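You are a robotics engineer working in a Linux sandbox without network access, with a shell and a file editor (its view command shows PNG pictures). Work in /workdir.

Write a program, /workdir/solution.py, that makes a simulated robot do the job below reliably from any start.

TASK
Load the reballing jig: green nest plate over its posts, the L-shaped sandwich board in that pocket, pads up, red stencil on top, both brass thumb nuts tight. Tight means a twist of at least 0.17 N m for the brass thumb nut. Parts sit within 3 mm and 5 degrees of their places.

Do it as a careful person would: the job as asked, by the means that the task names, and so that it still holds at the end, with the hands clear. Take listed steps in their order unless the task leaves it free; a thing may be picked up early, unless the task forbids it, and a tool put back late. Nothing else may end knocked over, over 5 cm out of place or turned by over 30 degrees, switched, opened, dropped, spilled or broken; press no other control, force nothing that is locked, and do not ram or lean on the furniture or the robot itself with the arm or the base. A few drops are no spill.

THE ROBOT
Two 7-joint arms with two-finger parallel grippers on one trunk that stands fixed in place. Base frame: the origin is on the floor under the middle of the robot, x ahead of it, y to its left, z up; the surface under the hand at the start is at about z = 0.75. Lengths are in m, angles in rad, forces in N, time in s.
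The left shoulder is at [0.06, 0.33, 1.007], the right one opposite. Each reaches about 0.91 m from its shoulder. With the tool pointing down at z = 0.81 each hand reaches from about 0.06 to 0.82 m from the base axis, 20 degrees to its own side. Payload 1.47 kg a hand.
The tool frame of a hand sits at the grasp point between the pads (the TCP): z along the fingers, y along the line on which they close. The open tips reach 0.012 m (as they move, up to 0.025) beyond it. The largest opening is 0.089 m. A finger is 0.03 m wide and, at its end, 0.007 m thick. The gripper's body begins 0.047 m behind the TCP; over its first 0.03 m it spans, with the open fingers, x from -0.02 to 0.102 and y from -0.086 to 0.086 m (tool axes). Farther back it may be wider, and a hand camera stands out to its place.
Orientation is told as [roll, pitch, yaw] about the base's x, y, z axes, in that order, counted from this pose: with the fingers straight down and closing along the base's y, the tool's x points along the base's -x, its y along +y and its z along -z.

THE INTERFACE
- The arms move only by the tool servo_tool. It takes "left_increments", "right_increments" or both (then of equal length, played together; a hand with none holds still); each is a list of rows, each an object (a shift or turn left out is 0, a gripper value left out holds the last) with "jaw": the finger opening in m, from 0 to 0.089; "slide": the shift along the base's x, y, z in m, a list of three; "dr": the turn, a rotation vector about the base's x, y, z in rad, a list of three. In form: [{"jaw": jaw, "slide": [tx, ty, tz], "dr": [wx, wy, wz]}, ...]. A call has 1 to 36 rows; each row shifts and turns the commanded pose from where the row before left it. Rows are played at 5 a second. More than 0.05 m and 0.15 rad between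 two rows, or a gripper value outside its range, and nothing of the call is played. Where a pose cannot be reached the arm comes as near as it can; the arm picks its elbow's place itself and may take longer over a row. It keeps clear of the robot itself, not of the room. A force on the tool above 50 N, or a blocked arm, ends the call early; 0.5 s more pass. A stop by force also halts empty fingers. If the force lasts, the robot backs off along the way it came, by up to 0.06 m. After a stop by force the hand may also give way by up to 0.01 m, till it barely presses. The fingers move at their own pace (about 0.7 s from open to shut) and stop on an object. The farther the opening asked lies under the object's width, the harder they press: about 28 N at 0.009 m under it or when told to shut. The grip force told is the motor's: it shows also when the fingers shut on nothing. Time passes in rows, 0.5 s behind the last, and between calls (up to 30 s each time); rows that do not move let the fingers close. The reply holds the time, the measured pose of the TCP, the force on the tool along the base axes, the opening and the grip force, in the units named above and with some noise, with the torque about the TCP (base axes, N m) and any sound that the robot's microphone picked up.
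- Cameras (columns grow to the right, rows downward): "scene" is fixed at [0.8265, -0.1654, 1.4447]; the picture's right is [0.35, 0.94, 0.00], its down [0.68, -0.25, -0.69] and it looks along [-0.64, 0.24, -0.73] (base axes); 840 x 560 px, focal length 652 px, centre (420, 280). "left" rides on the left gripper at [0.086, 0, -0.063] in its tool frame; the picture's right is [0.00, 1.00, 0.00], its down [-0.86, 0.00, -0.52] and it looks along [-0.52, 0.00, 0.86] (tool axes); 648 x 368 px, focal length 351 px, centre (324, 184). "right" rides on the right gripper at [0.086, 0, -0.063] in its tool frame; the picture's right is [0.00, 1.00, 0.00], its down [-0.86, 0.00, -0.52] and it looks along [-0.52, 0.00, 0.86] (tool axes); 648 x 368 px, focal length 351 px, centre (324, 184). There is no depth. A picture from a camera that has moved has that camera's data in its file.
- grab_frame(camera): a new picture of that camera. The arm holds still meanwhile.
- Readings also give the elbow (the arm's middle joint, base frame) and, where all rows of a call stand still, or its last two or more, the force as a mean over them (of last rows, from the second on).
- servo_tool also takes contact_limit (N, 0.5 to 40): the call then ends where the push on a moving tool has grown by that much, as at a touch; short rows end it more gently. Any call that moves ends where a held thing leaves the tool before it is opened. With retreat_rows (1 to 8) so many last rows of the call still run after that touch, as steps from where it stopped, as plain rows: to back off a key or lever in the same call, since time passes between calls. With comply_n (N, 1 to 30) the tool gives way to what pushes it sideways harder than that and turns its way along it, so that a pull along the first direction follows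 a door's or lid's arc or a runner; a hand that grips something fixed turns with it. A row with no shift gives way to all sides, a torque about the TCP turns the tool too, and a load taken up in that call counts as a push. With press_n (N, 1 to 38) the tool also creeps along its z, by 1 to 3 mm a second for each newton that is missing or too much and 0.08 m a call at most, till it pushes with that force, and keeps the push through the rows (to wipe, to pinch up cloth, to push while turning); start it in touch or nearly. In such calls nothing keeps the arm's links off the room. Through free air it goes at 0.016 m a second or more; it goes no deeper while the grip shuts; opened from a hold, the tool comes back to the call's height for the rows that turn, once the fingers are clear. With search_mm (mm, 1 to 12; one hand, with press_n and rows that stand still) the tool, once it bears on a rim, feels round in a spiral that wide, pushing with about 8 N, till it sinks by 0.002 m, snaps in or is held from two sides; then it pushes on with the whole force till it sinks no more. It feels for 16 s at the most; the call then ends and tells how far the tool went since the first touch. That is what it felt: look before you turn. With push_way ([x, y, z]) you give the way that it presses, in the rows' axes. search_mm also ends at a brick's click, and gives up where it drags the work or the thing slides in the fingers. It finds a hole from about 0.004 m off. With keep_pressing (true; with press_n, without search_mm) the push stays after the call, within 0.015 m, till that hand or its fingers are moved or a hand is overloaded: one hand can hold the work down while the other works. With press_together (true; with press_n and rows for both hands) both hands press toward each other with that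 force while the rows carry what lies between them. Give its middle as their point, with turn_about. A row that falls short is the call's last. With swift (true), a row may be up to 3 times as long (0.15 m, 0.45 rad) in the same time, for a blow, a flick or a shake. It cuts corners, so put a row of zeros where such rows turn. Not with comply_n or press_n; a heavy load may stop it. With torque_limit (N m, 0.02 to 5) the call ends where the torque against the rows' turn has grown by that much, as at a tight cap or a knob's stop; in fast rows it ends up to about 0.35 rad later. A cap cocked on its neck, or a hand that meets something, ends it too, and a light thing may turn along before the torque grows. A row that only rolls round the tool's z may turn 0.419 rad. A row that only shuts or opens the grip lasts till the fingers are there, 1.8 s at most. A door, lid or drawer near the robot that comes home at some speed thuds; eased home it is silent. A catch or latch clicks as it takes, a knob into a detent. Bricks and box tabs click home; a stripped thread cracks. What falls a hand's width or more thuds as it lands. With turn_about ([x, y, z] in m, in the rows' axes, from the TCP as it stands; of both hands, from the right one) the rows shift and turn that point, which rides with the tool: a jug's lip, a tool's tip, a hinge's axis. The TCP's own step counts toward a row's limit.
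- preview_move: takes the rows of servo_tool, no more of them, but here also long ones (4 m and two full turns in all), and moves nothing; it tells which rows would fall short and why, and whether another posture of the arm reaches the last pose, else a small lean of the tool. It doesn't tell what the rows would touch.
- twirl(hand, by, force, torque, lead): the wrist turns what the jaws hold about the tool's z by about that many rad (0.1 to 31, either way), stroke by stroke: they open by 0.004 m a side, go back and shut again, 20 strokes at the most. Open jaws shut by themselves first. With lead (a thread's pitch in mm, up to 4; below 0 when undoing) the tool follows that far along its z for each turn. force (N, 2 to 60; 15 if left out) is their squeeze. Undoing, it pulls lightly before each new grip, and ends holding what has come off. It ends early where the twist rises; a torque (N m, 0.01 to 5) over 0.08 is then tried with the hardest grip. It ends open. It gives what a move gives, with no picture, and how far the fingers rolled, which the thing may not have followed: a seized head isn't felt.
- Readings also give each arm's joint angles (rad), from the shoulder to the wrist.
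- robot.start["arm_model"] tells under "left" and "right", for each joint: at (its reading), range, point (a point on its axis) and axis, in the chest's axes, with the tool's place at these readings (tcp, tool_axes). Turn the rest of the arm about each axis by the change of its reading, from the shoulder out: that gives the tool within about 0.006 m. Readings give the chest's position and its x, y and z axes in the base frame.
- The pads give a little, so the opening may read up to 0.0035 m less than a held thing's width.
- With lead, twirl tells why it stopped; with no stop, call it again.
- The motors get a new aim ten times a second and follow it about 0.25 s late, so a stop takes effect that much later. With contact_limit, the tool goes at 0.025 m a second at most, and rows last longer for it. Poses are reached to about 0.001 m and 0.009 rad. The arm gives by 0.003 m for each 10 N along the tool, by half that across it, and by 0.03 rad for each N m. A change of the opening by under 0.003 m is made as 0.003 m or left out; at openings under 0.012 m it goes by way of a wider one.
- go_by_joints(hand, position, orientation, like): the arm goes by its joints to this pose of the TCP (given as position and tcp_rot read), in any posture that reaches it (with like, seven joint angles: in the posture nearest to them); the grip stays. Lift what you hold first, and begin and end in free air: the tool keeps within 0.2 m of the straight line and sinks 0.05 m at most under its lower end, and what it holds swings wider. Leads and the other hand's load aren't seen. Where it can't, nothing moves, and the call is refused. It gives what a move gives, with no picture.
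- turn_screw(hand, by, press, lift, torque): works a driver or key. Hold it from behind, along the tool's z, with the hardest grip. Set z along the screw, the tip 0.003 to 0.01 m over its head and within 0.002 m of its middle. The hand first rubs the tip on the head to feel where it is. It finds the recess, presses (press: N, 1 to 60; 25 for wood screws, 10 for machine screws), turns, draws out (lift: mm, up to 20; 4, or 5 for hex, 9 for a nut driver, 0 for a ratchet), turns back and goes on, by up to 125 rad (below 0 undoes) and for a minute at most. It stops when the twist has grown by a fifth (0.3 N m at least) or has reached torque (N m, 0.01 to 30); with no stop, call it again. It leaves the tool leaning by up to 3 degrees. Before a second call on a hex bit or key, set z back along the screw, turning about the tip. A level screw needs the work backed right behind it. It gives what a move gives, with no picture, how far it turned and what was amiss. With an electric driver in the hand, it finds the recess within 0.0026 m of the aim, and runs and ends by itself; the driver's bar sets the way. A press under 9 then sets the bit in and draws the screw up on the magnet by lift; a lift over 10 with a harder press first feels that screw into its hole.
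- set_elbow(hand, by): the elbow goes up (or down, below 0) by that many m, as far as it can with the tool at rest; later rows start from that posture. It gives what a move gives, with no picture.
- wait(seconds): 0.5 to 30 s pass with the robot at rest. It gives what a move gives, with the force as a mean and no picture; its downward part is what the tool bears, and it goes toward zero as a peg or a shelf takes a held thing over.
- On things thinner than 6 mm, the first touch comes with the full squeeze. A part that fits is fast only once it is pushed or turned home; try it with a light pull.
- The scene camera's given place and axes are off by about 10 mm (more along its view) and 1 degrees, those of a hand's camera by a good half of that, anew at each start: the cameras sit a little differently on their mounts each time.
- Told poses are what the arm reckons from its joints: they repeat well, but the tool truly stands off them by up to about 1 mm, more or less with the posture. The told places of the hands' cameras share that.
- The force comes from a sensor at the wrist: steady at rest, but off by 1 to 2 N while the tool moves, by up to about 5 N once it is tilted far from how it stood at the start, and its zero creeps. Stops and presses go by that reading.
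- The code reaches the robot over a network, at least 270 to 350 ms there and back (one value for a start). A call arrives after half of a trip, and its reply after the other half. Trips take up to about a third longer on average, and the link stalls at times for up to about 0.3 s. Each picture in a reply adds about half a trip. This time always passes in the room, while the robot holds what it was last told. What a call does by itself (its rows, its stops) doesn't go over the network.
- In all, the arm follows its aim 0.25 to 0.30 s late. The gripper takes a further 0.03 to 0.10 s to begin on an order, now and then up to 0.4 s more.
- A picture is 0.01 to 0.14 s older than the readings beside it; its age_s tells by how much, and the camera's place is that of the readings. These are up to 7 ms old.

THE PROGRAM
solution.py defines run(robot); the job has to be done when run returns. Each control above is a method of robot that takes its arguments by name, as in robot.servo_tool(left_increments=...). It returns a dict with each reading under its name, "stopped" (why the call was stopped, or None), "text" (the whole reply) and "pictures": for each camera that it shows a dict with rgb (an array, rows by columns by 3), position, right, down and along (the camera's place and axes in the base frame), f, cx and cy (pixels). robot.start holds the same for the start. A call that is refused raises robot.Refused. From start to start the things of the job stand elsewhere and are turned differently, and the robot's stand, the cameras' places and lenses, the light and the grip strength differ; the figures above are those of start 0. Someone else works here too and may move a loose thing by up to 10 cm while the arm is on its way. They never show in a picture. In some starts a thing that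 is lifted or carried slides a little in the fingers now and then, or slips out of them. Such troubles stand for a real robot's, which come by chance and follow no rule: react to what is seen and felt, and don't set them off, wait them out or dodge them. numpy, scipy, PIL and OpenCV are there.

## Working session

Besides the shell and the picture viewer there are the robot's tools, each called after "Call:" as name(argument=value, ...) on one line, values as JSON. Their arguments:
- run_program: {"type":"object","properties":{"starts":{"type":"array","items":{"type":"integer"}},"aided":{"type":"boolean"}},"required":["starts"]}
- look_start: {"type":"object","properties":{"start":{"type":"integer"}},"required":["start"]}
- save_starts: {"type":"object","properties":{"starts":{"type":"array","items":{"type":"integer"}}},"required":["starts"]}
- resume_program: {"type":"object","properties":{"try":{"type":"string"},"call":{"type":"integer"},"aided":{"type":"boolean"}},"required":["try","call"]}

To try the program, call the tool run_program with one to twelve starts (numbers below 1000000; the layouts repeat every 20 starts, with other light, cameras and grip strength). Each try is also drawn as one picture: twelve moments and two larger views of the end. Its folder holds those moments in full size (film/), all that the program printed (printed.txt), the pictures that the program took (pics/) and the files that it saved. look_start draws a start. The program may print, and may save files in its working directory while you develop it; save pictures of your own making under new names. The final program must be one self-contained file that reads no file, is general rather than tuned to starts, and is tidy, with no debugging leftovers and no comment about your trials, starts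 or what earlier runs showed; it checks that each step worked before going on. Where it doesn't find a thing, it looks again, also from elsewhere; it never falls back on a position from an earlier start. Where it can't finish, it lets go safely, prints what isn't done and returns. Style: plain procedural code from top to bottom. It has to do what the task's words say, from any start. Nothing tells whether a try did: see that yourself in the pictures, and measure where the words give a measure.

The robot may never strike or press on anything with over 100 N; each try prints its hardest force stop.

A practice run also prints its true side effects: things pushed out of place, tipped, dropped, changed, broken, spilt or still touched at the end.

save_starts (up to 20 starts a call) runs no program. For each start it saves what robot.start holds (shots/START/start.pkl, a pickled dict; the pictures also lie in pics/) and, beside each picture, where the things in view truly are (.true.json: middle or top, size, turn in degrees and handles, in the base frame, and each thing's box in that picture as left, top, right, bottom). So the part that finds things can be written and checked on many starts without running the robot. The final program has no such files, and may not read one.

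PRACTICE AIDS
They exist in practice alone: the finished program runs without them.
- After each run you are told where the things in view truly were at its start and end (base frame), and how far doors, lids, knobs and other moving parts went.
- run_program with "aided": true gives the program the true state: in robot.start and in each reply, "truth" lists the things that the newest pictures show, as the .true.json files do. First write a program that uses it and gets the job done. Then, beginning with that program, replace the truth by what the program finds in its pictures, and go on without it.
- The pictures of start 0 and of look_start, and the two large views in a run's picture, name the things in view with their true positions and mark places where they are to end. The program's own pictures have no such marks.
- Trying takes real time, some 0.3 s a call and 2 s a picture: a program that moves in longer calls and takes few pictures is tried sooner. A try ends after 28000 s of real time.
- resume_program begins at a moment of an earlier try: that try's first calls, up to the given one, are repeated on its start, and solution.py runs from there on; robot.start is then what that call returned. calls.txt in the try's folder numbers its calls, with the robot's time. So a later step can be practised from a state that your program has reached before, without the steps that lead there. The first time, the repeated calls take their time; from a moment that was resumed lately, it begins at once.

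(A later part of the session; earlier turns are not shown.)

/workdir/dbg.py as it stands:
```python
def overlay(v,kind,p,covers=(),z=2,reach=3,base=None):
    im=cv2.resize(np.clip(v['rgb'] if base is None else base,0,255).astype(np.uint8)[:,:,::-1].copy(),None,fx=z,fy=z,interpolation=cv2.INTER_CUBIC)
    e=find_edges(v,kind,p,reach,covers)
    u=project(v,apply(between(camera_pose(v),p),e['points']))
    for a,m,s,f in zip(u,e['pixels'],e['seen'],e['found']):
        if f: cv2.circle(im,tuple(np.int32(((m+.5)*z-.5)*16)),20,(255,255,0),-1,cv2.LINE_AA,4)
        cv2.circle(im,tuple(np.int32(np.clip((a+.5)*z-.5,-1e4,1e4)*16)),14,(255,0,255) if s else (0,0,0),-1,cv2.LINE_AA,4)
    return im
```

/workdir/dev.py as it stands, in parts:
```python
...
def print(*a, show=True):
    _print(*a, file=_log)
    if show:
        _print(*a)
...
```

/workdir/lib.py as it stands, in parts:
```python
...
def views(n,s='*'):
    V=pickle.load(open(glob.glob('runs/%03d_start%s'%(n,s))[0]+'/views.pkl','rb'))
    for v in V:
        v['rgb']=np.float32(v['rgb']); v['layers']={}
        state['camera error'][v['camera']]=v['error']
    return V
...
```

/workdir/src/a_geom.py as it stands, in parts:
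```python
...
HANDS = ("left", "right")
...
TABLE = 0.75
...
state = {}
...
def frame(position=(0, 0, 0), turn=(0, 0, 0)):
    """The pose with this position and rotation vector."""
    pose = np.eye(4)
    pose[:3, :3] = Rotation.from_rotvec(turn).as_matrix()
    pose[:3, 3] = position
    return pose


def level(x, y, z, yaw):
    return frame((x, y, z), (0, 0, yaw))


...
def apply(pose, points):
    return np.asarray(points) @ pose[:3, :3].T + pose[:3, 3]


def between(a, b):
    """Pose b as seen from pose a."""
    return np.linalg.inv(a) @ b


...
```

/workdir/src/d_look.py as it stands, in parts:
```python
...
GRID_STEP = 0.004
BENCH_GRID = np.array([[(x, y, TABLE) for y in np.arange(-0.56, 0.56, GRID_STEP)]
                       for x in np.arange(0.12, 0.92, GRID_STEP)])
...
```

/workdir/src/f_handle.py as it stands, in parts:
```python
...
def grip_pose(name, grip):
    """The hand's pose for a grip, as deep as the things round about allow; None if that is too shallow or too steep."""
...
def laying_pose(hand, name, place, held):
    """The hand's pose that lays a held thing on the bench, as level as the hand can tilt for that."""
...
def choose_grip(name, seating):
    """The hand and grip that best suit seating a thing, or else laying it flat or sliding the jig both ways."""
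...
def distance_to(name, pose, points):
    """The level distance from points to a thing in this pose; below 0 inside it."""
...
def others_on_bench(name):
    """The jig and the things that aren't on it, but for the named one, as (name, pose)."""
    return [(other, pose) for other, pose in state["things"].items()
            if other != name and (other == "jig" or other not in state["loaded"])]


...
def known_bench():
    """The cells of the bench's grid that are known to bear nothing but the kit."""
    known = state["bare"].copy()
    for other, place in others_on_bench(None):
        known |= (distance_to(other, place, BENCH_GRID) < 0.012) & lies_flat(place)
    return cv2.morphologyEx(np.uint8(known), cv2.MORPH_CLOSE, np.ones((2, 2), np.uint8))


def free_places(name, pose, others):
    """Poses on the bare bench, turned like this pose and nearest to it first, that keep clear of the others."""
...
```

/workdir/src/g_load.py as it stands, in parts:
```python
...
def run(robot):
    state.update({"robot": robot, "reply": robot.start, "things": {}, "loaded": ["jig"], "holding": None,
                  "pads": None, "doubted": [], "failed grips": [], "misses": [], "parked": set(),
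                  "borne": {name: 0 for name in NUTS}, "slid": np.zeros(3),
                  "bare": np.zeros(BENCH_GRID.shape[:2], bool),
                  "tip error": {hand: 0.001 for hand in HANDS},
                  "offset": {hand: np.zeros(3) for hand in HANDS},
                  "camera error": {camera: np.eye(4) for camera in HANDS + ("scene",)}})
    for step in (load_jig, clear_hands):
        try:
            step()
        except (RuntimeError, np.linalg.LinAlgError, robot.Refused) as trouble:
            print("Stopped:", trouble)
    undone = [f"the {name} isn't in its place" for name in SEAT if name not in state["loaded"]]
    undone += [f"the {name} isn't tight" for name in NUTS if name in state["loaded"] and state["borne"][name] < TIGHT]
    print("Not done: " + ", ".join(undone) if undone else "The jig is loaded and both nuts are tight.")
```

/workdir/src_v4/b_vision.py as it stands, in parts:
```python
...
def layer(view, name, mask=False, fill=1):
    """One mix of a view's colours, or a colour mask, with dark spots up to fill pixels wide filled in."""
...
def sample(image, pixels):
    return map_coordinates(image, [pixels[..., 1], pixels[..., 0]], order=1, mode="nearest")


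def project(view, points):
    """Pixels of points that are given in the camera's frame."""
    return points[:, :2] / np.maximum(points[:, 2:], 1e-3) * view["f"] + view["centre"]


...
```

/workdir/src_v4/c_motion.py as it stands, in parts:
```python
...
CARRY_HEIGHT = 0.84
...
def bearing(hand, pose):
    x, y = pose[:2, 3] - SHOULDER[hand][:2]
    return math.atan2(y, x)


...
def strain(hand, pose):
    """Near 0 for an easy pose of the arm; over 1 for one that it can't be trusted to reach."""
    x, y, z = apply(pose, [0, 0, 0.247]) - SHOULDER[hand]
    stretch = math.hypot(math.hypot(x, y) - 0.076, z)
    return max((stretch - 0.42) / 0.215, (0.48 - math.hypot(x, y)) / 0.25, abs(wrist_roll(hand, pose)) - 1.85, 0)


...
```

Call:
run_program(starts=[1041,1042,1043,1033,1056,1057,1059,1065], aided=true)

```text
start 1041: the program ran to its end; ended at 849 s after 289 calls; force stops 0; side effects: none; picture: runs/037_start1041/film.png
truly, at the start (base frame, m): green nest plate middle [0.377, 0.17, 0.755], turned 15.0 degrees; sandwich board middle [0.482, 0.176, 0.752], turned 120.0 degrees; red stencil middle [0.471, -0.241, 0.754], turned -10.0 degrees; brass thumb nut middle [0.406, -0.098, 0.757], turned -179.0 degrees; brass thumb nut middle [0.322, 0.01, 0.757], turned -49.0 degrees; reballing jig middle [0.465, 0.02, 0.774], turned -90.0 degrees; drinking glass middle [0.562, 0.305, 0.793], turned 90.0 degrees; board brush middle [0.59, -0.178, 0.753], turned 121.0 degrees; polishing cloth middle [0.614, 0.056, 0.75], its own corners [[0.699, 0.016, 0.751], [0.653, 0.136, 0.75], [0.532, 0.096, 0.751], [0.578, -0.024, 0.75]], 100% lying open; battery charger plug middle [0.63, 0.39, 0.806], turned 0.0 degrees; press weight middle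 [0.665, -0.24, 0.776], turned 66.0 degrees; old phone screen middle [0.61, -0.385, 0.751], turned 90.0 degrees; battery charger cord middle [0.705, 0.293, 0.759]; steel parts dish middle [0.665, -0.065, 0.758], turned 90.0 degrees; spare battery middle [0.75, 0.145, 0.752], turned 93.0 degrees; spare battery middle [0.745, 0.225, 0.752], turned 86.0 degrees
truly, at the end (base frame, m): green nest plate middle [0.463, 0.02, 0.773], turned -89.0 degrees; red stencil middle [0.463, 0.02, 0.783], turned -90.0 degrees; brass thumb nut middle [0.463, -0.019, 0.794], turned 102.0 degrees; brass thumb nut middle [0.463, 0.059, 0.794], turned -79.0 degrees; drinking glass middle [0.562, 0.305, 0.793], turned 90.0 degrees; battery charger plug middle [0.63, 0.39, 0.806], turned 0.0 degrees
The left camera fits its views to 0.27 px.
The right camera fits its views to 0.23 px.
The nest is in its place.
The board is in its place.
The stencil is in its place.
The nut 1 is in its place.
HARNESS: nut not seen
The nut 2 is in its place.
The jig is loaded and both nuts are tight.

start 1042: the program ran to its end; ended at 823 s after 280 calls; force stops 0; side effects: none; picture: runs/037_start1042/film.png
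truly, at the start (base frame, m): green nest plate middle [0.476, 0.181, 0.755], turned -111.0 degrees; sandwich board middle [0.37, 0.189, 0.752], turned 103.0 degrees; red stencil middle [0.502, -0.194, 0.754], turned 90.0 degrees; brass thumb nut middle [0.339, -0.103, 0.757], turned -175.0 degrees; brass thumb nut middle [0.44, -0.092, 0.757], turned 5.0 degrees; drinking glass middle [0.562, 0.305, 0.793], turned 90.0 degrees; board brush middle [0.59, -0.178, 0.753], turned 121.0 degrees; reballing jig middle [0.465, 0.02, 0.774], turned -90.0 degrees; press weight middle [0.665, -0.24, 0.776], turned 66.0 degrees; battery charger plug middle [0.63, 0.39, 0.806], turned 0.0 degrees; polishing cloth middle [0.614, 0.056, 0.75], its own corners [[0.699, 0.016, 0.751], [0.653, 0.136, 0.75], [0.532, 0.096, 0.751], [0.578, -0.024, 0.75]], 100% lying open; steel parts dish middle [0.665, -0.065, 0.758], turned 90.0 degrees; old phone screen middle [0.61, -0.385, 0.751], turned 90.0 degrees; battery charger cord middle [0.705, 0.293, 0.759]; spare battery middle [0.745, 0.225, 0.752], turned 86.0 degrees; spare battery middle [0.75, 0.145, 0.752], turned 93.0 degrees
truly, at the end (base frame, m): green nest plate middle [0.463, 0.019, 0.773], turned -92.0 degrees; red stencil middle [0.462, 0.019, 0.783], turned -92.0 degrees; brass thumb nut middle [0.461, -0.02, 0.794], turned 70.0 degrees; brass thumb nut middle [0.463, 0.058, 0.794], turned -85.0 degrees; drinking glass middle [0.562, 0.305, 0.793], turned 90.0 degrees; battery charger plug middle [0.63, 0.39, 0.806], turned 0.0 degrees; old phone screen middle [0.61, -0.385, 0.751], turned 90.0 degrees; logic board middle [0.61, -0.515, 0.751], turned 92.0 degrees
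truly, parts that move: right mat lid turns from 0 (shut) to 150 (open) degrees: -0 at the start, -0 to -0 on the way, -0 at the end
The left camera fits its views to 0.32 px.
The right camera fits its views to 0.45 px.
The nest is in its place.
The board is in its place.
The stencil is in its place.
The nut 1 is in its place.
HARNESS: nut not seen
The nut 2 stopped 4 mm short.
The nut 2 is in its place.
The jig is loaded and both nuts are tight.

start 1043: the program ran to its end; ended at 747 s after 261 calls; force stops 0; side effects: none; picture: runs/037_start1043/film.png
truly, at the start (base frame, m): green nest plate middle [0.43, 0.154, 0.755], turned 65.0 degrees; sandwich board middle [0.25, -0.017, 0.752], turned -69.0 degrees; red stencil middle [0.274, -0.132, 0.754], turned -104.0 degrees; brass thumb nut middle [0.435, -0.194, 0.757], turned -160.0 degrees; brass thumb nut middle [0.315, 0.141, 0.757], turned -83.0 degrees; drinking glass middle [0.512, 0.305, 0.793], turned 90.0 degrees; reballing jig middle [0.415, 0.02, 0.774], turned -90.0 degrees; polishing cloth middle [0.564, 0.056, 0.75], its own corners [[0.649, 0.016, 0.751], [0.603, 0.136, 0.75], [0.482, 0.096, 0.751], [0.528, -0.024, 0.75]], 100% lying open; battery charger plug middle [0.58, 0.39, 0.806], turned 0.0 degrees; board brush middle [0.54, -0.178, 0.753], turned 121.0 degrees; battery charger cord middle [0.655, 0.293, 0.759]; spare battery middle [0.7, 0.145, 0.752], turned 93.0 degrees; spare battery middle [0.695, 0.225, 0.752], turned 86.0 degrees; steel parts dish middle [0.615, -0.065, 0.758], turned 90.0 degrees; press weight middle [0.615, -0.24, 0.776], turned 66.0 degrees
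truly, at the end (base frame, m): green nest plate middle [0.414, 0.019, 0.773], turned -90.0 degrees; red stencil middle [0.414, 0.019, 0.783], turned -90.0 degrees; brass thumb nut middle [0.414, -0.02, 0.794], turned 111.0 degrees; brass thumb nut middle [0.414, 0.058, 0.794], turned 11.0 degrees; drinking glass middle [0.512, 0.305, 0.793], turned 90.0 degrees; old phone screen middle [0.56, -0.385, 0.751], turned 90.0 degrees
The left camera fits its views to 0.33 px.
The right camera fits its views to 0.18 px.
The nest is in its place.
The board is in its place.
The stencil is in its place.
The nut 1 is in its place.
HARNESS: nut not seen
The nut 2 is in its place.
The jig is loaded and both nuts are tight.

start 1033: the program ran to its end; ended at 835 s after 285 calls; force stops 0; side effects: none; picture: runs/037_start1033/film.png
truly, at the start (base frame, m): green nest plate middle [0.397, 0.24, 0.755], turned 162.0 degrees; sandwich board middle [0.389, 0.131, 0.752], turned -76.0 degrees; red stencil middle [0.419, -0.151, 0.754], turned 6.0 degrees; brass thumb nut middle [0.291, -0.071, 0.757], turned 155.0 degrees; brass thumb nut middle [0.317, -0.002, 0.757], turned 36.0 degrees; board brush middle [0.59, -0.128, 0.753], turned 121.0 degrees; reballing jig middle [0.465, 0.07, 0.774], turned -90.0 degrees; press weight middle [0.665, -0.19, 0.776], turned 66.0 degrees; drinking glass middle [0.562, 0.355, 0.793], turned 90.0 degrees; old phone screen middle [0.61, -0.335, 0.751], turned 90.0 degrees; steel parts dish middle [0.665, -0.015, 0.758], turned 90.0 degrees; polishing cloth middle [0.614, 0.106, 0.75], its own corners [[0.699, 0.066, 0.751], [0.653, 0.186, 0.75], [0.532, 0.146, 0.751], [0.578, 0.026, 0.75]], 100% lying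 open; battery charger plug middle [0.63, 0.44, 0.806], turned 0.0 degrees; logic board middle [0.61, -0.465, 0.751], turned 92.0 degrees; yellow spudger middle [0.76, -0.303, 0.757], turned 90.0 degrees
truly, at the end (base frame, m): green nest plate middle [0.455, 0.069, 0.773], turned -93.0 degrees; red stencil middle [0.455, 0.069, 0.783], turned -93.0 degrees; brass thumb nut middle [0.453, 0.031, 0.794], turned 24.0 degrees; brass thumb nut middle [0.457, 0.109, 0.794], turned -50.0 degrees; logic board middle [0.61, -0.465, 0.751], turned 92.0 degrees; old phone screen middle [0.61, -0.335, 0.751], turned 90.0 degrees; logic board middle [0.61, -0.54, 0.751], turned 88.0 degrees
The left camera fits its views to 0.26 px.
The right camera fits its views to 0.32 px.
The nest is in its place.
The board is in its place.
The stencil is in its place.
The nut 1 is in its place.
HARNESS: nut not seen
The nut 2 stopped 4 mm short.
The nut 2 is in its place.
The jig is loaded and both nuts are tight.

start 1056: the program ran to its end; ended at 814 s after 286 calls; force stops 0; side effects: none; picture: runs/037_start1056/film.png
truly, at the start (base frame, m): green nest plate middle [0.394, 0.141, 0.755], turned -161.0 degrees; sandwich board middle [0.37, -0.008, 0.752], turned 66.0 degrees; red stencil middle [0.461, -0.214, 0.754], turned -132.0 degrees; brass thumb nut middle [0.36, -0.074, 0.757], turned -160.0 degrees; brass thumb nut middle [0.346, -0.129, 0.757], turned 116.0 degrees; board brush middle [0.59, -0.228, 0.753], turned 121.0 degrees; reballing jig middle [0.465, -0.03, 0.774], turned -90.0 degrees; press weight middle [0.665, -0.29, 0.776], turned 66.0 degrees; drinking glass middle [0.562, 0.255, 0.793], turned 90.0 degrees; steel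 parts dish middle [0.665, -0.115, 0.758], turned 90.0 degrees; old phone screen middle [0.61, -0.435, 0.751], turned 90.0 degrees; polishing cloth middle [0.614, 0.006, 0.75], its own corners [[0.699, -0.034, 0.751], [0.653, 0.086, 0.75], [0.532, 0.046, 0.751], [0.578, -0.074, 0.75]], 100% lying open; battery charger plug middle [0.63, 0.34, 0.806], turned 0.0 degrees
truly, at the end (base frame, m): green nest plate middle [0.466, -0.029, 0.773], turned -91.0 degrees; red stencil middle [0.465, -0.029, 0.783], turned -91.0 degrees; brass thumb nut middle [0.466, 0.01, 0.794], turned 104.0 degrees; brass thumb nut middle [0.465, -0.068, 0.794], turned -27.0 degrees; top right small parts cabinet drawer middle [0.465, 0.545, 0.848], slid to 0.0 (shut 0.0, open 0.125); second right small parts cabinet drawer middle [0.465, 0.545, 0.775], slid to 0.0 (shut 0.0, open 0.125); drinking glass middle [0.562, 0.255, 0.793], turned 90.0 degrees; battery charger plug middle [0.63, 0.34, 0.806], turned 0.0 degrees; third right small parts cabinet drawer middle [0.465, 0.545, 0.702], slid to 0.0 (shut 0.0, open 0.125)
truly, parts that move: top right small parts cabinet drawer slides from 0 (shut) to 125 (open) mm: 0 at the start, 0 to 0 on the way, 0 at the end; second right small parts cabinet drawer slides from 0 (shut) to 125 (open) mm: 0 at the start, 0 to 0 on the way, 0 at the end; third right small parts cabinet drawer slides from 0 (shut) to 125 (open) mm: 0 at the start, 0 to 0 on the way, 0 at the end; bottom right small parts cabinet drawer slides from 0 (shut) to 125 (open) mm: 0 at the start, 0 to 0 on the way, 0 at the end
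The left camera fits its views to 0.22 px.
The right camera fits its views to 0.19 px.
The nest is in its place.
The board is in its place.
The stencil is in its place.
The nut 1 is in its place.
HARNESS: nut not seen
The nut 2 is in its place.
The jig is loaded and both nuts are tight.

start 1057: the program ran to its end; ended at 910 s after 311 calls; force stops 0; side effects: none; picture: runs/037_start1057/film.png
truly, at the start (base frame, m): green nest plate middle [0.437, 0.254, 0.755], turned -82.0 degrees; sandwich board middle [0.271, 0.21, 0.752], turned -165.0 degrees; red stencil middle [0.32, -0.162, 0.754], turned 17.0 degrees; brass thumb nut middle [0.312, 0.04, 0.757], turned -157.0 degrees; brass thumb nut middle [0.446, -0.081, 0.757], turned 77.0 degrees; board brush middle [0.54, -0.128, 0.753], turned 121.0 degrees; press weight middle [0.615, -0.19, 0.776], turned 66.0 degrees; reballing jig middle [0.415, 0.07, 0.774], turned -90.0 degrees; old phone screen middle [0.56, -0.335, 0.751], turned 90.0 degrees; steel parts dish middle [0.615, -0.015, 0.758], turned 90.0 degrees; drinking glass middle [0.512, 0.355, 0.793], turned 90.0 degrees; polishing cloth middle [0.564, 0.106, 0.75], its own corners [[0.649, 0.066, 0.751], [0.603, 0.186, 0.75], [0.482, 0.146, 0.751], [0.528, 0.026, 0.75]], 100% lying open; blunt opening shim middle [0.737, -0.18, 0.754], turned 90.0 degrees; battery charger plug middle [0.58, 0.44, 0.806], turned 0.0 degrees; yellow spudger middle [0.71, -0.303, 0.757], turned 90.0 degrees; plastic pry card middle [0.716, -0.302, 0.753], turned 90.0 degrees
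truly, at the end (base frame, m): green nest plate middle [0.413, 0.07, 0.773], turned -92.0 degrees; red stencil middle [0.413, 0.07, 0.783], turned -92.0 degrees; brass thumb nut middle [0.414, 0.109, 0.794], turned -118.0 degrees; brass thumb nut middle [0.412, 0.031, 0.794], turned -2.0 degrees; drinking glass middle [0.512, 0.355, 0.793], turned 90.0 degrees; logic board middle [0.56, -0.465, 0.751], turned 92.0 degrees; old phone screen middle [0.56, -0.335, 0.751], turned 90.0 degrees; logic board middle [0.56, -0.54, 0.751], turned 88.0 degrees; glass dish middle [0.522, -0.65, 0.766], turned 90.0 degrees
truly, parts that move: charger switch slides from 0 (shut) to 10 (open) mm: 0 at the start, 0 to 0 on the way, 0 at the end
The left camera fits its views to 0.56 px.
The right camera fits its views to 0.49 px.
The nest is in its place.
The board is in its place.
The stencil is in its place.
The nut 1 is in its place.
HARNESS: nut not seen
The nut 2 is in its place.
The jig is loaded and both nuts are tight.

start 1059: the program ran to its end; ended at 1711 s after 756 calls; force stops 0; side effects: none; picture: runs/037_start1059/film.png
truly, at the start (base frame, m): green nest plate middle [0.691, 0.187, 0.755], turned -103.0 degrees; sandwich board middle [0.609, 0.197, 0.752], turned 149.0 degrees; red stencil middle [0.653, -0.225, 0.754], turned 174.0 degrees; brass thumb nut middle [0.612, 0.065, 0.757], turned -150.0 degrees; brass thumb nut middle [0.578, -0.059, 0.757], turned 77.0 degrees; reballing jig middle [0.715, 0.02, 0.774], turned -90.0 degrees
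truly, at the end (base frame, m): green nest plate middle [0.732, 0.034, 0.765], turned -90.0 degrees; sandwich board middle [0.609, 0.197, 0.752], turned 149.0 degrees; red stencil middle [0.653, -0.225, 0.754], turned 174.0 degrees; brass thumb nut middle [0.612, 0.065, 0.757], turned -150.0 degrees; brass thumb nut middle [0.578, -0.059, 0.757], turned 77.0 degrees
truly, parts that move: second right small parts cabinet drawer slides from 0 (shut) to 125 (open) mm: 0 at the start, 0 to 0 on the way, 0 at the end; third right small parts cabinet drawer slides from 0 (shut) to 125 (open) mm: 0 at the start, 0 to 0 on the way, 0 at the end
The left camera fits its views to 0.31 px.
The right camera fits its views to 0.34 px.
The nest has slipped out of the fingers.
The nest has slipped out of the fingers.
The nest has slipped out of the fingers.
The nest has slipped out of the fingers.
The left arm falls short; it starts anew from an easy posture.
Stopped: I can't get the nest into its place
Not done: the nest isn't in its place, the board isn't in its place, the stencil isn't in its place, the nut 1 isn't in its place, the nut 2 isn't in its place

start 1065: the program ran to its end; ended at 985 s after 359 calls; force stops 0; side effects: none; picture: runs/037_start1065/film.png
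truly, at the start (base frame, m): green nest plate middle [0.618, 0.205, 0.755], turned 124.0 degrees; sandwich board middle [0.587, -0.018, 0.752], turned -135.0 degrees; red stencil middle [0.667, -0.13, 0.754], turned -5.0 degrees; brass thumb nut middle [0.641, -0.224, 0.757], turned 81.0 degrees; brass thumb nut middle [0.58, 0.11, 0.757], turned -68.0 degrees; reballing jig middle [0.715, 0.02, 0.774], turned -90.0 degrees
truly, at the end (base frame, m): green nest plate middle [0.711, 0.017, 0.773], turned -91.0 degrees; red stencil middle [0.711, 0.017, 0.783], turned -91.0 degrees; brass thumb nut middle [0.711, -0.022, 0.794], turned 3.0 degrees; brass thumb nut middle [0.712, 0.056, 0.794], turned -141.0 degrees
truly, parts that move: second right small parts cabinet drawer slides from 0 (shut) to 125 (open) mm: 0 at the start, 0 to 0 on the way, 0 at the end; third right small parts cabinet drawer slides from 0 (shut) to 125 (open) mm: 0 at the start, 0 to 0 on the way, 0 at the end
The left camera fits its views to 0.36 px.
The right camera fits its views to 0.31 px.
The nest is in its place.
The board is in its place.
The stencil is in its place.
The nut 1 has slipped out of the fingers.
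The nut 1 is in its place.
HARNESS: nut not seen
The nut 2 is in its place.
The jig is loaded and both nuts are tight.
```

```bash
cd /workdir; grep -v '^   \.' runs/037_start1059/debug.txt | sed 's/np.float64//g' | cut -c1-170 | sed -n '/right camera/,$p' | grep -v "tilt [0-9]* middle" | head -120
```

```text
The right camera fits its views to 0.34 px.
[90] #1 measure jig left [714.4  20.6 750. ] [ 0.    0.   89.96] share 1.00 | [-6.8 -3.9  0. ] [ 0.    0.   -0.39]
[92] #2 measure jig left [714.1  20.6 750. ] [ 0.    0.   89.92] share 1.00 | [-0.   0.3  0. ] [ 0.    0.   -0.04]
[92] vote 1.0578235
[92] jig to [672.   0. 750.] [ 0.    0.   89.92] []
[97] #3 measure jig left [713.9  20.4 750. ] [ 0.    0.   90.01] share 1.00 | [-0.2  0.2  0. ] [0.   0.   0.09]
[97] grip left {'place': (0, 0, 0, 0.074), 'side': 0, 'lean': 0.24, 'slack': 0.012, 'margin': 0.004}
[102] #4 measure jig left [713.5  20.1 750. ] [ 0.  0. 90.] share 1.00 | [-0.3  0.4  0. ] [ 0.    0.   -0.01]
[112] touch -0.0001 0.0008
[113] reached {'place': (0, 0, 0, 0.074), 'side': 0, 'lean': 0.24, 'slack': 0.012, 'margin': 0.004} -0.0001 0.0004 [  1.2   0.  -23.3] [ -0.   -13.75  -0.  ]
[128] #5 measure jig left [672.    0.6 750. ] [ 0.   0.  89.6] share 1.00 | [ 0.4 -0.   0. ] [ 0.    0.   -0.13]
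[130] #6 measure jig left [671.9   0.5 750. ] [ 0.    0.   89.58] share 1.00 | [-0.2  0.1  0. ] [ 0.    0.   -0.01]
[130] vote 1.0957673
[136] #7 measure nest left [690.1 187.4 750. ] [ 0.    0.   77.32] share 1.00 | [0.1 0.1 0. ] [ 0.    0.   -0.02]
[136] grip left {'place': (0, 0, 0, 0.055), 'side': 0, 'lean': 0, 'slack': 0.012, 'margin': 0.004}
[141] #8 measure nest left [689.7 187.  750. ] [ 0.    0.   77.38] share 1.00 | [-0.4  0.3  0. ] [0.   0.   0.07]
[150] touch 0.0004 0.001
[152] reached {'place': (0, 0, 0, 0.055), 'side': 0, 'lean': 0, 'slack': 0.012, 'margin': 0.004} 0.0004 -0.0008 [ -0.4   0.  -23.6] [0. 0. 0.]
The nest has slipped out of the fingers.
[186] #9 examined nest right [673.8  15.5 788.3] [ 19.1  -17.81  91.36] share 1.00 | [15.6 -3.3 38.3] [  0.92 -23.38   3.23]
      TRUE [0.675, 0.014, 0.793] yaw -87.0 tilt 24 [0.768, 0.818]
[186] grip right {'place': (0, 0, 0, 0.055), 'side': 3.141592653589793, 'lean': 0.36, 'slack': 0.012, 'margin': 0.004}
[194] #10 measure nest right [674.2  15.3 788.3] [ 19.11 -17.81  91.33] share 0.99 | [-0.2 -0.3  0.1] [-0.   -0.   -0.03]
      TRUE [0.675, 0.014, 0.793] yaw -87.0 tilt 24 [0.768, 0.818]
[205] reached {'place': (0, 0, 0, 0.055), 'side': 3.141592653589793, 'lean': 0.36, 'slack': 0.012, 'margin': 0.004} -0.0002 -0.0 [ -1.7  -0.  -24.2] [  -4.34   -0.   -179
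[209] lay [674.8   5.2 810.4] [ 15.48  16.66 -86.23] [674.2  15.3 788.3] [ 19.11 -17.81  91.33]
[242] #11 examined nest left [673.9  16.7 788. ] [ 19.   -17.67  91.47] share 0.99 | [ 1.4  0.5 38. ] [  0.27 -23.23   0.03]
      TRUE [0.675, 0.014, 0.793] yaw -87.0 tilt 24 [0.768, 0.818]
[242] grip right {'place': (0, 0, 0, 0.055), 'side': 3.141592653589793, 'lean': 0.36, 'slack': 0.012, 'margin': 0.004}
[259] #12 measure nest right [674.2  15.1 788. ] [ 19.   -17.66  91.46] share 1.00 | [-1.6 -0.2  0.7] [ 0.   -0.   -0.01]
      TRUE [0.675, 0.014, 0.793] yaw -87.0 tilt 24 [0.768, 0.818]
[273] reached {'place': (0, 0, 0, 0.055), 'side': 3.141592653589793, 'lean': 0.36, 'slack': 0.012, 'margin': 0.004} -0.0003 0.0004 [ -1.5   0.  -24.6] [  -4.09    0.   -1
[277] lay [674.8   5.  810.6] [ 15.46  16.68 -86.11] [674.2  15.1 788. ] [ 19.   -17.66  91.46]
[310] #13 examined nest left [674.5  16.1 788. ] [ 18.82 -17.42  91.42] share 0.99 | [ 1.7  0.2 38. ] [  0.36 -22.96   0.14]
      TRUE [0.676, 0.013, 0.793] yaw -87.0 tilt 23 [0.768, 0.818]
[310] grip right {'place': (0, 0, 0, 0.055), 'side': 3.141592653589793, 'lean': 0.36, 'slack': 0.012, 'margin': 0.004}
[328] #14 measure nest right [675.1  14.4 788. ] [ 18.82 -17.41  91.39] share 0.99 | [-1.6 -0.5  0.7] [-0.   -0.   -0.02]
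      TRUE [0.676, 0.013, 0.793] yaw -87.0 tilt 23 [0.768, 0.818]
[339] reached {'place': (0, 0, 0, 0.055), 'side': 3.141592653589793, 'lean': 0.36, 'slack': 0.012, 'margin': 0.004} -0.0004 -0.0002 [ -1.5   0.  -24.1] [  -3.66    0.   -
[343] lay [675.7   4.6 810. ] [ 15.42  16.72 -86.21] [675.1  14.4 788. ] [ 18.82 -17.41  91.39]
[378] #15 examined nest left [674.5  15.7 787.7] [ 18.87 -17.19  90.84] share 0.93 | [ 1.2  0.5 37.7] [  0.55 -22.88  -0.38]
      TRUE [0.676, 0.013, 0.793] yaw -88.0 tilt 23 [0.768, 0.818]
[378] grip right {'place': (0, 0, 0, 0.055), 'side': 3.141592653589793, 'lean': 0.36, 'slack': 0.012, 'margin': 0.004}
[396] #16 measure nest right [675.   14.  787.7] [ 18.86 -17.2   90.89] share 1.00 | [-1.6 -0.4  0.7] [-0.   -0.    0.05]
      TRUE [0.676, 0.013, 0.793] yaw -88.0 tilt 23 [0.768, 0.818]
[412] reached {'place': (0, 0, 0, 0.055), 'side': 3.141592653589793, 'lean': 0.36, 'slack': 0.012, 'margin': 0.004} -0.0001 -0.0002 [ -1.7  -0.  -24.1] [  -3.54    0.   -
[417] lay [675.6   3.9 809.6] [ 15.3   16.87 -86.72] [675.   14.  787.7] [ 18.86 -17.2   90.89]
[451] #17 examined nest left [675.4  15.4 787.6] [ 18.59 -17.13  91.  ] share 0.97 | [ 1.8  0.4 37.6] [  0.41 -22.66  -0.29]
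      TRUE [0.677, 0.012, 0.793] yaw -88.0 tilt 23 [0.768, 0.817]
[451] grip right {'place': (0, 0, 0, 0.055), 'side': 3.141592653589793, 'lean': 0.36, 'slack': 0.012, 'margin': 0.004}
[470] #18 measure nest right [676.   13.7 787.6] [ 18.59 -17.14  91.02] share 1.00 | [-1.6 -0.5  0.7] [-0.   -0.    0.02]
      TRUE [0.677, 0.012, 0.793] yaw -88.0 tilt 23 [0.768, 0.817]
[480] reached {'place': (0, 0, 0, 0.055), 'side': 3.141592653589793, 'lean': 0.36, 'slack': 0.012, 'margin': 0.004} -0.0007 -0.0001 [ -1.1  -0.  -24.1] [  -3.19   -0.   -
[484] lay [676.5   4.1 809.8] [ 15.4   16.77 -86.62] [676.   13.7 787.6] [ 18.59 -17.14  91.02]
[518] #19 examined nest left [676.5  15.8 787.7] [ 18.69 -17.29  90.89] share 0.99 | [ 2.1  0.4 37.7] [  0.43 -22.82  -0.08]
      TRUE [0.678, 0.013, 0.793] yaw -88.0 tilt 23 [0.768, 0.818]
[518] grip right {'place': (0, 0, 0, 0.055), 'side': 3.141592653589793, 'lean': 0.36, 'slack': 0.012, 'margin': 0.004}
[536] #20 measure nest right [677.1  13.9 787.7] [ 18.69 -17.29  90.93] share 1.00 | [-1.7 -0.5  0.7] [-0.   -0.    0.04]
      TRUE [0.678, 0.013, 0.793] yaw -88.0 tilt 23 [0.768, 0.818]
[546] reached {'place': (0, 0, 0, 0.055), 'side': 3.141592653589793, 'lean': 0.36, 'slack': 0.012, 'margin': 0.004} -0.0002 -0.0002 [ -1.6  -0.  -24.1] [  -3.45    0.   -
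[551] lay [677.7   3.9 809.7] [ 15.43  16.74 -86.69] [677.1  13.9 787.7] [ 18.69 -17.29  90.93]
[585] #21 examined nest left [677.   16.  787.7] [ 18.72 -17.33  90.77] share 0.96 | [ 1.8  0.3 37.7] [  0.45 -22.88  -0.06]
      TRUE [0.678, 0.013, 0.793] yaw -88.0 tilt 23 [0.768, 0.818]
[585] grip right {'place': (0, 0, 0, 0.055), 'side': 3.141592653589793, 'lean': 0.36, 'slack': 0.012, 'margin': 0.004}
[603] #22 measure nest right [677.6  14.3 787.7] [ 18.72 -17.34  90.79] share 0.98 | [-1.6 -0.5  0.7] [-0.   -0.    0.02]
      TRUE [0.678, 0.013, 0.793] yaw -88.0 tilt 23 [0.768, 0.818]
[617] reached {'place': (0, 0, 0, 0.055), 'side': 3.141592653589793, 'lean': 0.36, 'slack': 0.012, 'margin': 0.004} -0.0008 0.0001 [ -1.    0.  -24.3] [  -3.54    0.   -1
[622] lay [678.1   4.8 810.1] [ 15.44  16.75 -86.83] [677.6  14.3 787.7] [ 18.72 -17.34  90.79]
[656] #23 examined nest left [678.1  15.8 787.7] [ 18.61 -17.42  90.57] share 0.98 | [ 1.3  0.  37.7] [  0.35 -22.87  -0.11]
      TRUE [0.679, 0.013, 0.793] yaw -88.0 tilt 23 [0.768, 0.818]
[656] grip right {'place': (0, 0, 0, 0.055), 'side': 3.141592653589793, 'lean': 0.36, 'slack': 0.012, 'margin': 0.004}
[675] #24 measure nest right [678.4  14.4 787.7] [ 18.6  -17.44  90.65] share 1.00 | [-1.3 -0.3  0.6] [ 0.   -0.    0.08]
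      TRUE [0.679, 0.013, 0.793] yaw -88.0 tilt 23 [0.768, 0.818]
[688] reached {'place': (0, 0, 0, 0.055), 'side': 3.141592653589793, 'lean': 0.36, 'slack': 0.012, 'margin': 0.004} -0.0001 -0.0002 [ -1.7   0.  -24. ] [  -3.53    0.   -
[692] lay [678.9   4.3 809.6] [ 15.56  16.65 -86.97] [678.4  14.4 787.7] [ 18.6  -17.44  90.65]
[725] #25 examined nest left [678.5  15.3 787.4] [ 18.6  -17.15  90.86] share 0.97 | [ 1.  -0.  37.4] [  0.43 -22.68  -0.27]
      TRUE [0.68, 0.012, 0.793] yaw -88.0 tilt 23 [0.768, 0.817]
[725] grip right {'place': (0, 0, 0, 0.055), 'side': 3.141592653589793, 'lean': 0.36, 'slack': 0.012, 'margin': 0.004}
[742] #26 measure nest right [678.9  13.7 787.4] [ 18.61 -17.13  90.77] share 0.99 | [-1.5 -0.4  0.6] [-0.   -0.   -0.09]
      TRUE [0.68, 0.012, 0.793] yaw -88.0 tilt 23 [0.768, 0.817]
[754] reached {'place': (0, 0, 0, 0.055), 'side': 3.141592653589793, 'lean': 0.36, 'slack': 0.012, 'margin': 0.004} -0.0005 -0.0003 [ -1.3   0.  -24. ] [  -3.22    0.   -
[758] lay [679.5   4.  809.4] [ 15.39  16.8  -86.87] [678.9  13.7 787.4] [ 18.61 -17.13  90.77]
[790] #27 examined nest left [678.7  15.2 787.6] [ 18.59 -17.27  90.41] share 0.99 | [ 1.7  0.5 37.6] [  0.44 -22.77  -0.26]
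      TRUE [0.68, 0.012, 0.793] yaw -88.0 tilt 23 [0.768, 0.817]
[790] grip right {'place': (0, 0, 0, 0.055), 'side': 3.141592653589793, 'lean': 0.36, 'slack': 0.012, 'margin': 0.004}
[808] #28 measure nest right [679.   13.9 787.6] [ 18.59 -17.27  90.41] share 1.00 | [-1.2 -0.3  0.5] [-0.   -0.   -0.01]
      TRUE [0.68, 0.012, 0.793] yaw -88.0 tilt 23 [0.768, 0.817]
[820] reached {'place': (0, 0, 0, 0.055), 'side': 3.141592653589793, 'lean': 0.36, 'slack': 0.012, 'margin': 0.004} -0.0006 0.0002 [ -1.2   0.  -24.4] [  -3.37    0.   -1
[824] lay [679.5   4.2 810.1] [ 15.48  16.74 -87.22] [679.   13.9 787.6] [ 18.59 -17.27  90.41]
[857] #29 examined nest left [679.7  15.1 787.5] [ 18.64 -17.12  90.63] share 0.98 | [ 1.2 -0.  37.5] [  0.57 -22.7   -0.06]
      TRUE [0.681, 0.012, 0.793] yaw -88.0 tilt 23 [0.768, 0.817]
[857] grip right {'place': (0, 0, 0, 0.055), 'side': 3.141592653589793, 'lean': 0.36, 'slack': 0.012, 'margin': 0.004}
[874] #30 measure nest right [680.1  13.8 787.5] [ 18.65 -17.1   90.52] share 1.00 | [-1.3 -0.3  0.5] [-0.  -0.  -0.1]
      TRUE [0.681, 0.012, 0.793] yaw -88.0 tilt 23 [0.768, 0.817]
[887] reached {'place': (0, 0, 0, 0.055), 'side': 3.141592653589793, 'lean': 0.36, 'slack': 0.012, 'margin': 0.004} -0.0001 -0.0006 [ -1.7   0.  -23.7] [  -3.26    0.   -
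[891] lay [680.6   3.8 809.1] [ 15.36  16.85 -87.11] [680.1  13.8 787.5] [ 18.65 -17.1   90.52]
[923] #31 examined nest left [680.3  15.1 787.6] [ 18.36 -17.28  89.88] share 0.98 | [ 1.2  0.1 37.6] [  0.37 -22.66  -0.44]
      TRUE [0.681, 0.012, 0.793] yaw -89.0 tilt 23 [0.768, 0.817]
[923] grip right {'place': (0, 0, 0, 0.055), 'side': 3.141592653589793, 'lean': 0.36, 'slack': 0.012, 'margin': 0.004}
[940] #32 measure nest right [680.8  13.5 787.6] [ 18.37 -17.27  89.81] share 1.00 | [-1.4 -0.5  0.6] [-0.   -0.   -0.06]
      TRUE [0.681, 0.012, 0.793] yaw -89.0 tilt 23 [0.768, 0.817]
[953] reached {'place': (0, 0, 0, 0.055), 'side': 3.141592653589793, 'lean': 0.36, 'slack': 0.012, 'margin': 0.004} -0.0004 -0.0004 [ -1.4   0.  -23.9] [  -3.2     0.   -
[957] lay [681.2   3.8 809.5] [ 15.6   16.67 -87.83] [680.8  13.5 787.6] [ 18.37 -17.27  89.81]
[991] #33 examined nest left [680.4  15.1 787.6] [ 18.4  -17.33  89.88] share 0.99 | [ 1.6  0.3 37.6] [  0.43 -22.72  -0.09]
      TRUE [0.682, 0.012, 0.793] yaw -89.0 tilt 23 [0.768, 0.817]
[991] grip right {'place': (0, 0, 0, 0.055), 'side': 3.141592653589793, 'lean': 0.36, 'slack': 0.012, 'margin': 0.004}
[1010] #34 measure nest right [680.9  13.7 787.6] [ 18.41 -17.33  89.86] share 1.00 | [-1.4 -0.4  0.6] [-0.   -0.   -0.02]
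      TRUE [0.682, 0.012, 0.793] yaw -89.0 tilt 23 [0.768, 0.817]
[1026] reached {'place': (0, 0, 0, 0.055), 'side': 3.141592653589793, 'lean': 0.36, 'slack': 0.012, 'margin': 0.004} -0.0006 0.0006 [ -1.2   0.  -24.9] [  -3.28    0.   -
[1030] lay [681.3   3.8 810.5] [ 15.62  16.65 -87.78] [680.9  13.7 787.6] [ 18.41 -17.33  89.86]
[1062] #35 examined nest left [681.3  15.  787.6] [ 18.14 -17.55  89.21] share 0.99 | [ 1.2  0.7 37.6] [  0.13 -22.72  -0.69]
      TRUE [0.682, 0.012, 0.793] yaw -90.0 tilt 23 [0.768, 0.817]
[1062] grip right {'place': (0, 0, 0, 0.055), 'side': 3.141592653589793, 'lean': 0.36, 'slack': 0.012, 'margin': 0.004}
[1080] #36 measure nest right [681.8  13.7 787.6] [ 18.14 -17.54  89.18] share 1.00 | [-1.1 -0.5  0.5] [ 0.   -0.   -0.04]
      TRUE [0.682, 0.012, 0.793] yaw -90.0 tilt 23 [0.768, 0.817]
[1091] reached {'place': (0, 0, 0, 0.055), 'side': 3.141592653589793, 'lean': 0.36, 'slack': 0.012, 'margin': 0.004} 0.0 0.0001 [ -1.8   0.  -24.3] [  -3.29    0.   -179.
[1095] lay [682.    3.4 809.8] [ 15.87  16.46 -88.47] [681.8  13.7 787.6] [ 18.14 -17.54  89.18]
[1127] #37 examined nest left [681.2  15.1 787.4] [ 18.11 -17.53  88.99] share 0.99 | [ 1.   0.4 37.4] [  0.27 -22.7   -0.25]
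      TRUE [0.682, 0.012, 0.793] yaw -90.0 tilt 23 [0.768, 0.817]
[1127] grip right {'place': (0, 0, 0, 0.055), 'side': 3.141592653589793, 'lean': 0.36, 'slack': 0.012, 'margin': 0.004}
```

View /workdir/runs/037_start1059/film.png

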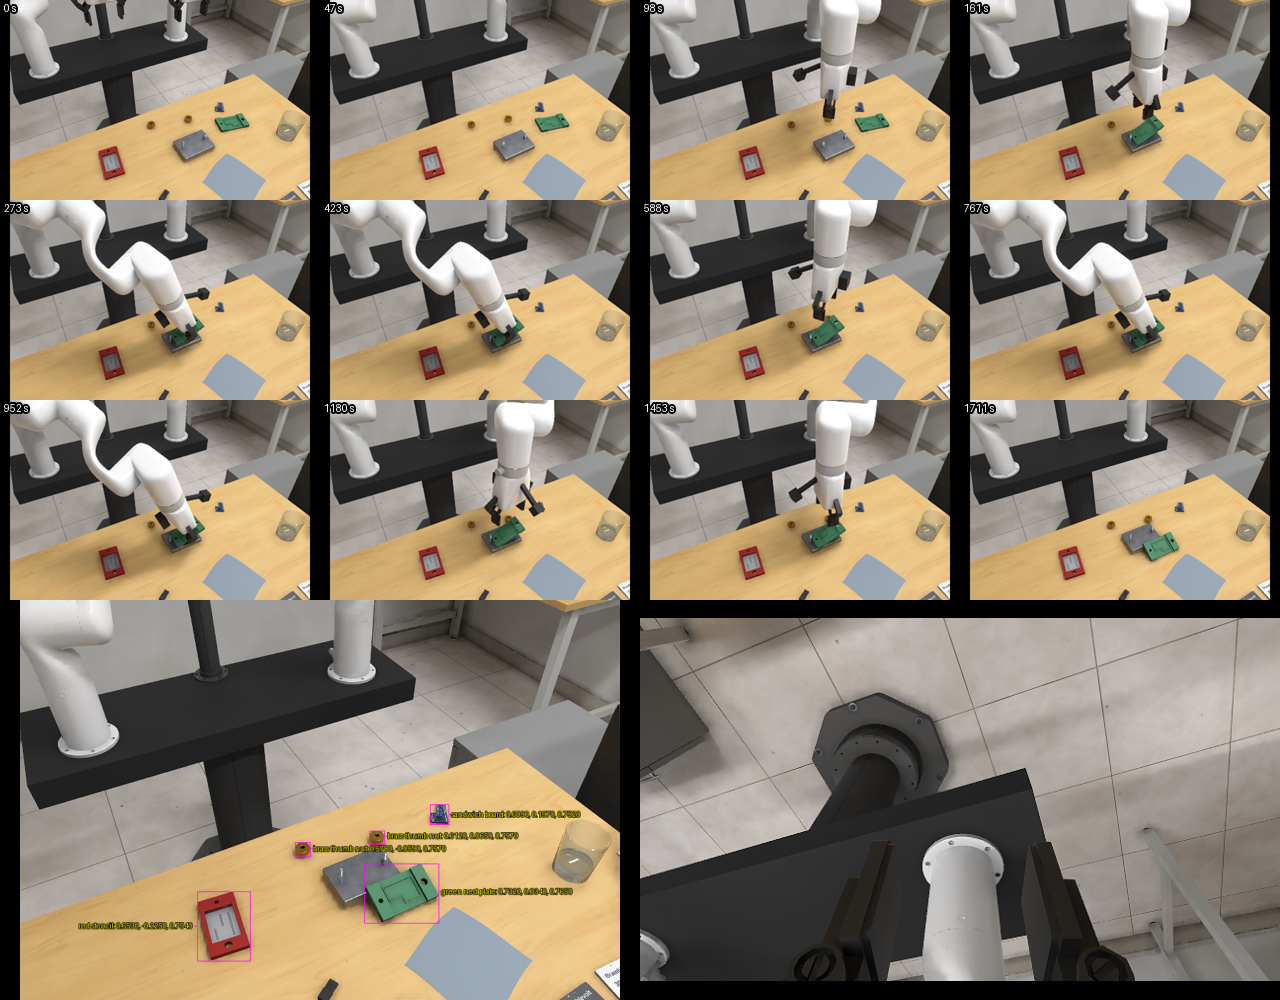

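```bash
cd /workdir && cat > t27.py <<'EOF'
exec(open('lib.py').read())
def setup(run,start,tmax):
    V=views(run,start)
    state['bare']=np.zeros(BENCH_GRID.shape[:2],bool)
    for view in V:
        if view['camera']=='scene' or view['time']>tmax: continue
        pixels = project(view, apply(np.linalg.inv(view['told']@view['error']), BENCH_GRID.reshape(-1, 3)))
        inside = (pixels > 0).all(axis=1) & (pixels < view["rgb"].shape[1::-1]).all(axis=1)
        state["bare"] |= (inside & (sample(layer(view, "bench", True), pixels) > 0.9)).reshape(BENCH_GRID.shape[:2])
r=math.radians
setup(37,1059,209)
state.update(things={'jig':level(.672,.0005,TABLE,r(89.6)),'nest':frame((.6742,.0153,.7883),np.radians([19.11,-17.81,91.33])),'board':level(.609,.197,TABLE,r(149)),
 'stencil':level(.653,-.225,TABLE,r(-6)),'nut 1':level(.612,.065,TABLE,0),'nut 2':level(.578,-.059,TABLE,0)},loaded=['jig'],misses=[],slid=np.zeros(3))
state['failed grips']=[]
if __name__=='__main__':
  hand,grip=choose_grip('nest',False); print(hand,grip)
  g=grip_pose('nest',grip); held=between(g,state['things']['nest'])
  k=known_bench(); im=np.repeat(k[...,None]*120,3,2).astype(np.uint8)
  for o,p in others_on_bench('nest'): im[distance_to(o,p,BENCH_GRID)<0]=(0,200,255)
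  for yaw in (0,):
    n=0
    for place in free_places('nest',state['things']['nest'],others_on_bench('nest')):
        i,j=np.round((place[:2,3]-BENCH_GRID[0,0,:2])/GRID_STEP).astype(int)
        hs=[strain(h, level(*place[:2, 3], CARRY_HEIGHT, bearing(h, place) + math.pi)) < 0.97 for h in HANDS]
        im[i,j]=(255*hs[0],0,255*hs[1]) if any(hs) else (0,90,0)
        if strain(hand,laying_pose(hand,'nest',place,held))<0.9: im[i,j,1]=255; n+=1
    print(n)
  cv2.imwrite('v/a.png',cv2.resize(im[::-1,::-1][:130],None,fx=5,fy=5,interpolation=cv2.INTER_NEAREST))
EOF
python t27.py
```

```text
right {'place': (0, 0, 0, 0.055), 'side': 3.141592653589793, 'lean': 0.36, 'slack': 0.012, 'margin': 0.004}
1553
```

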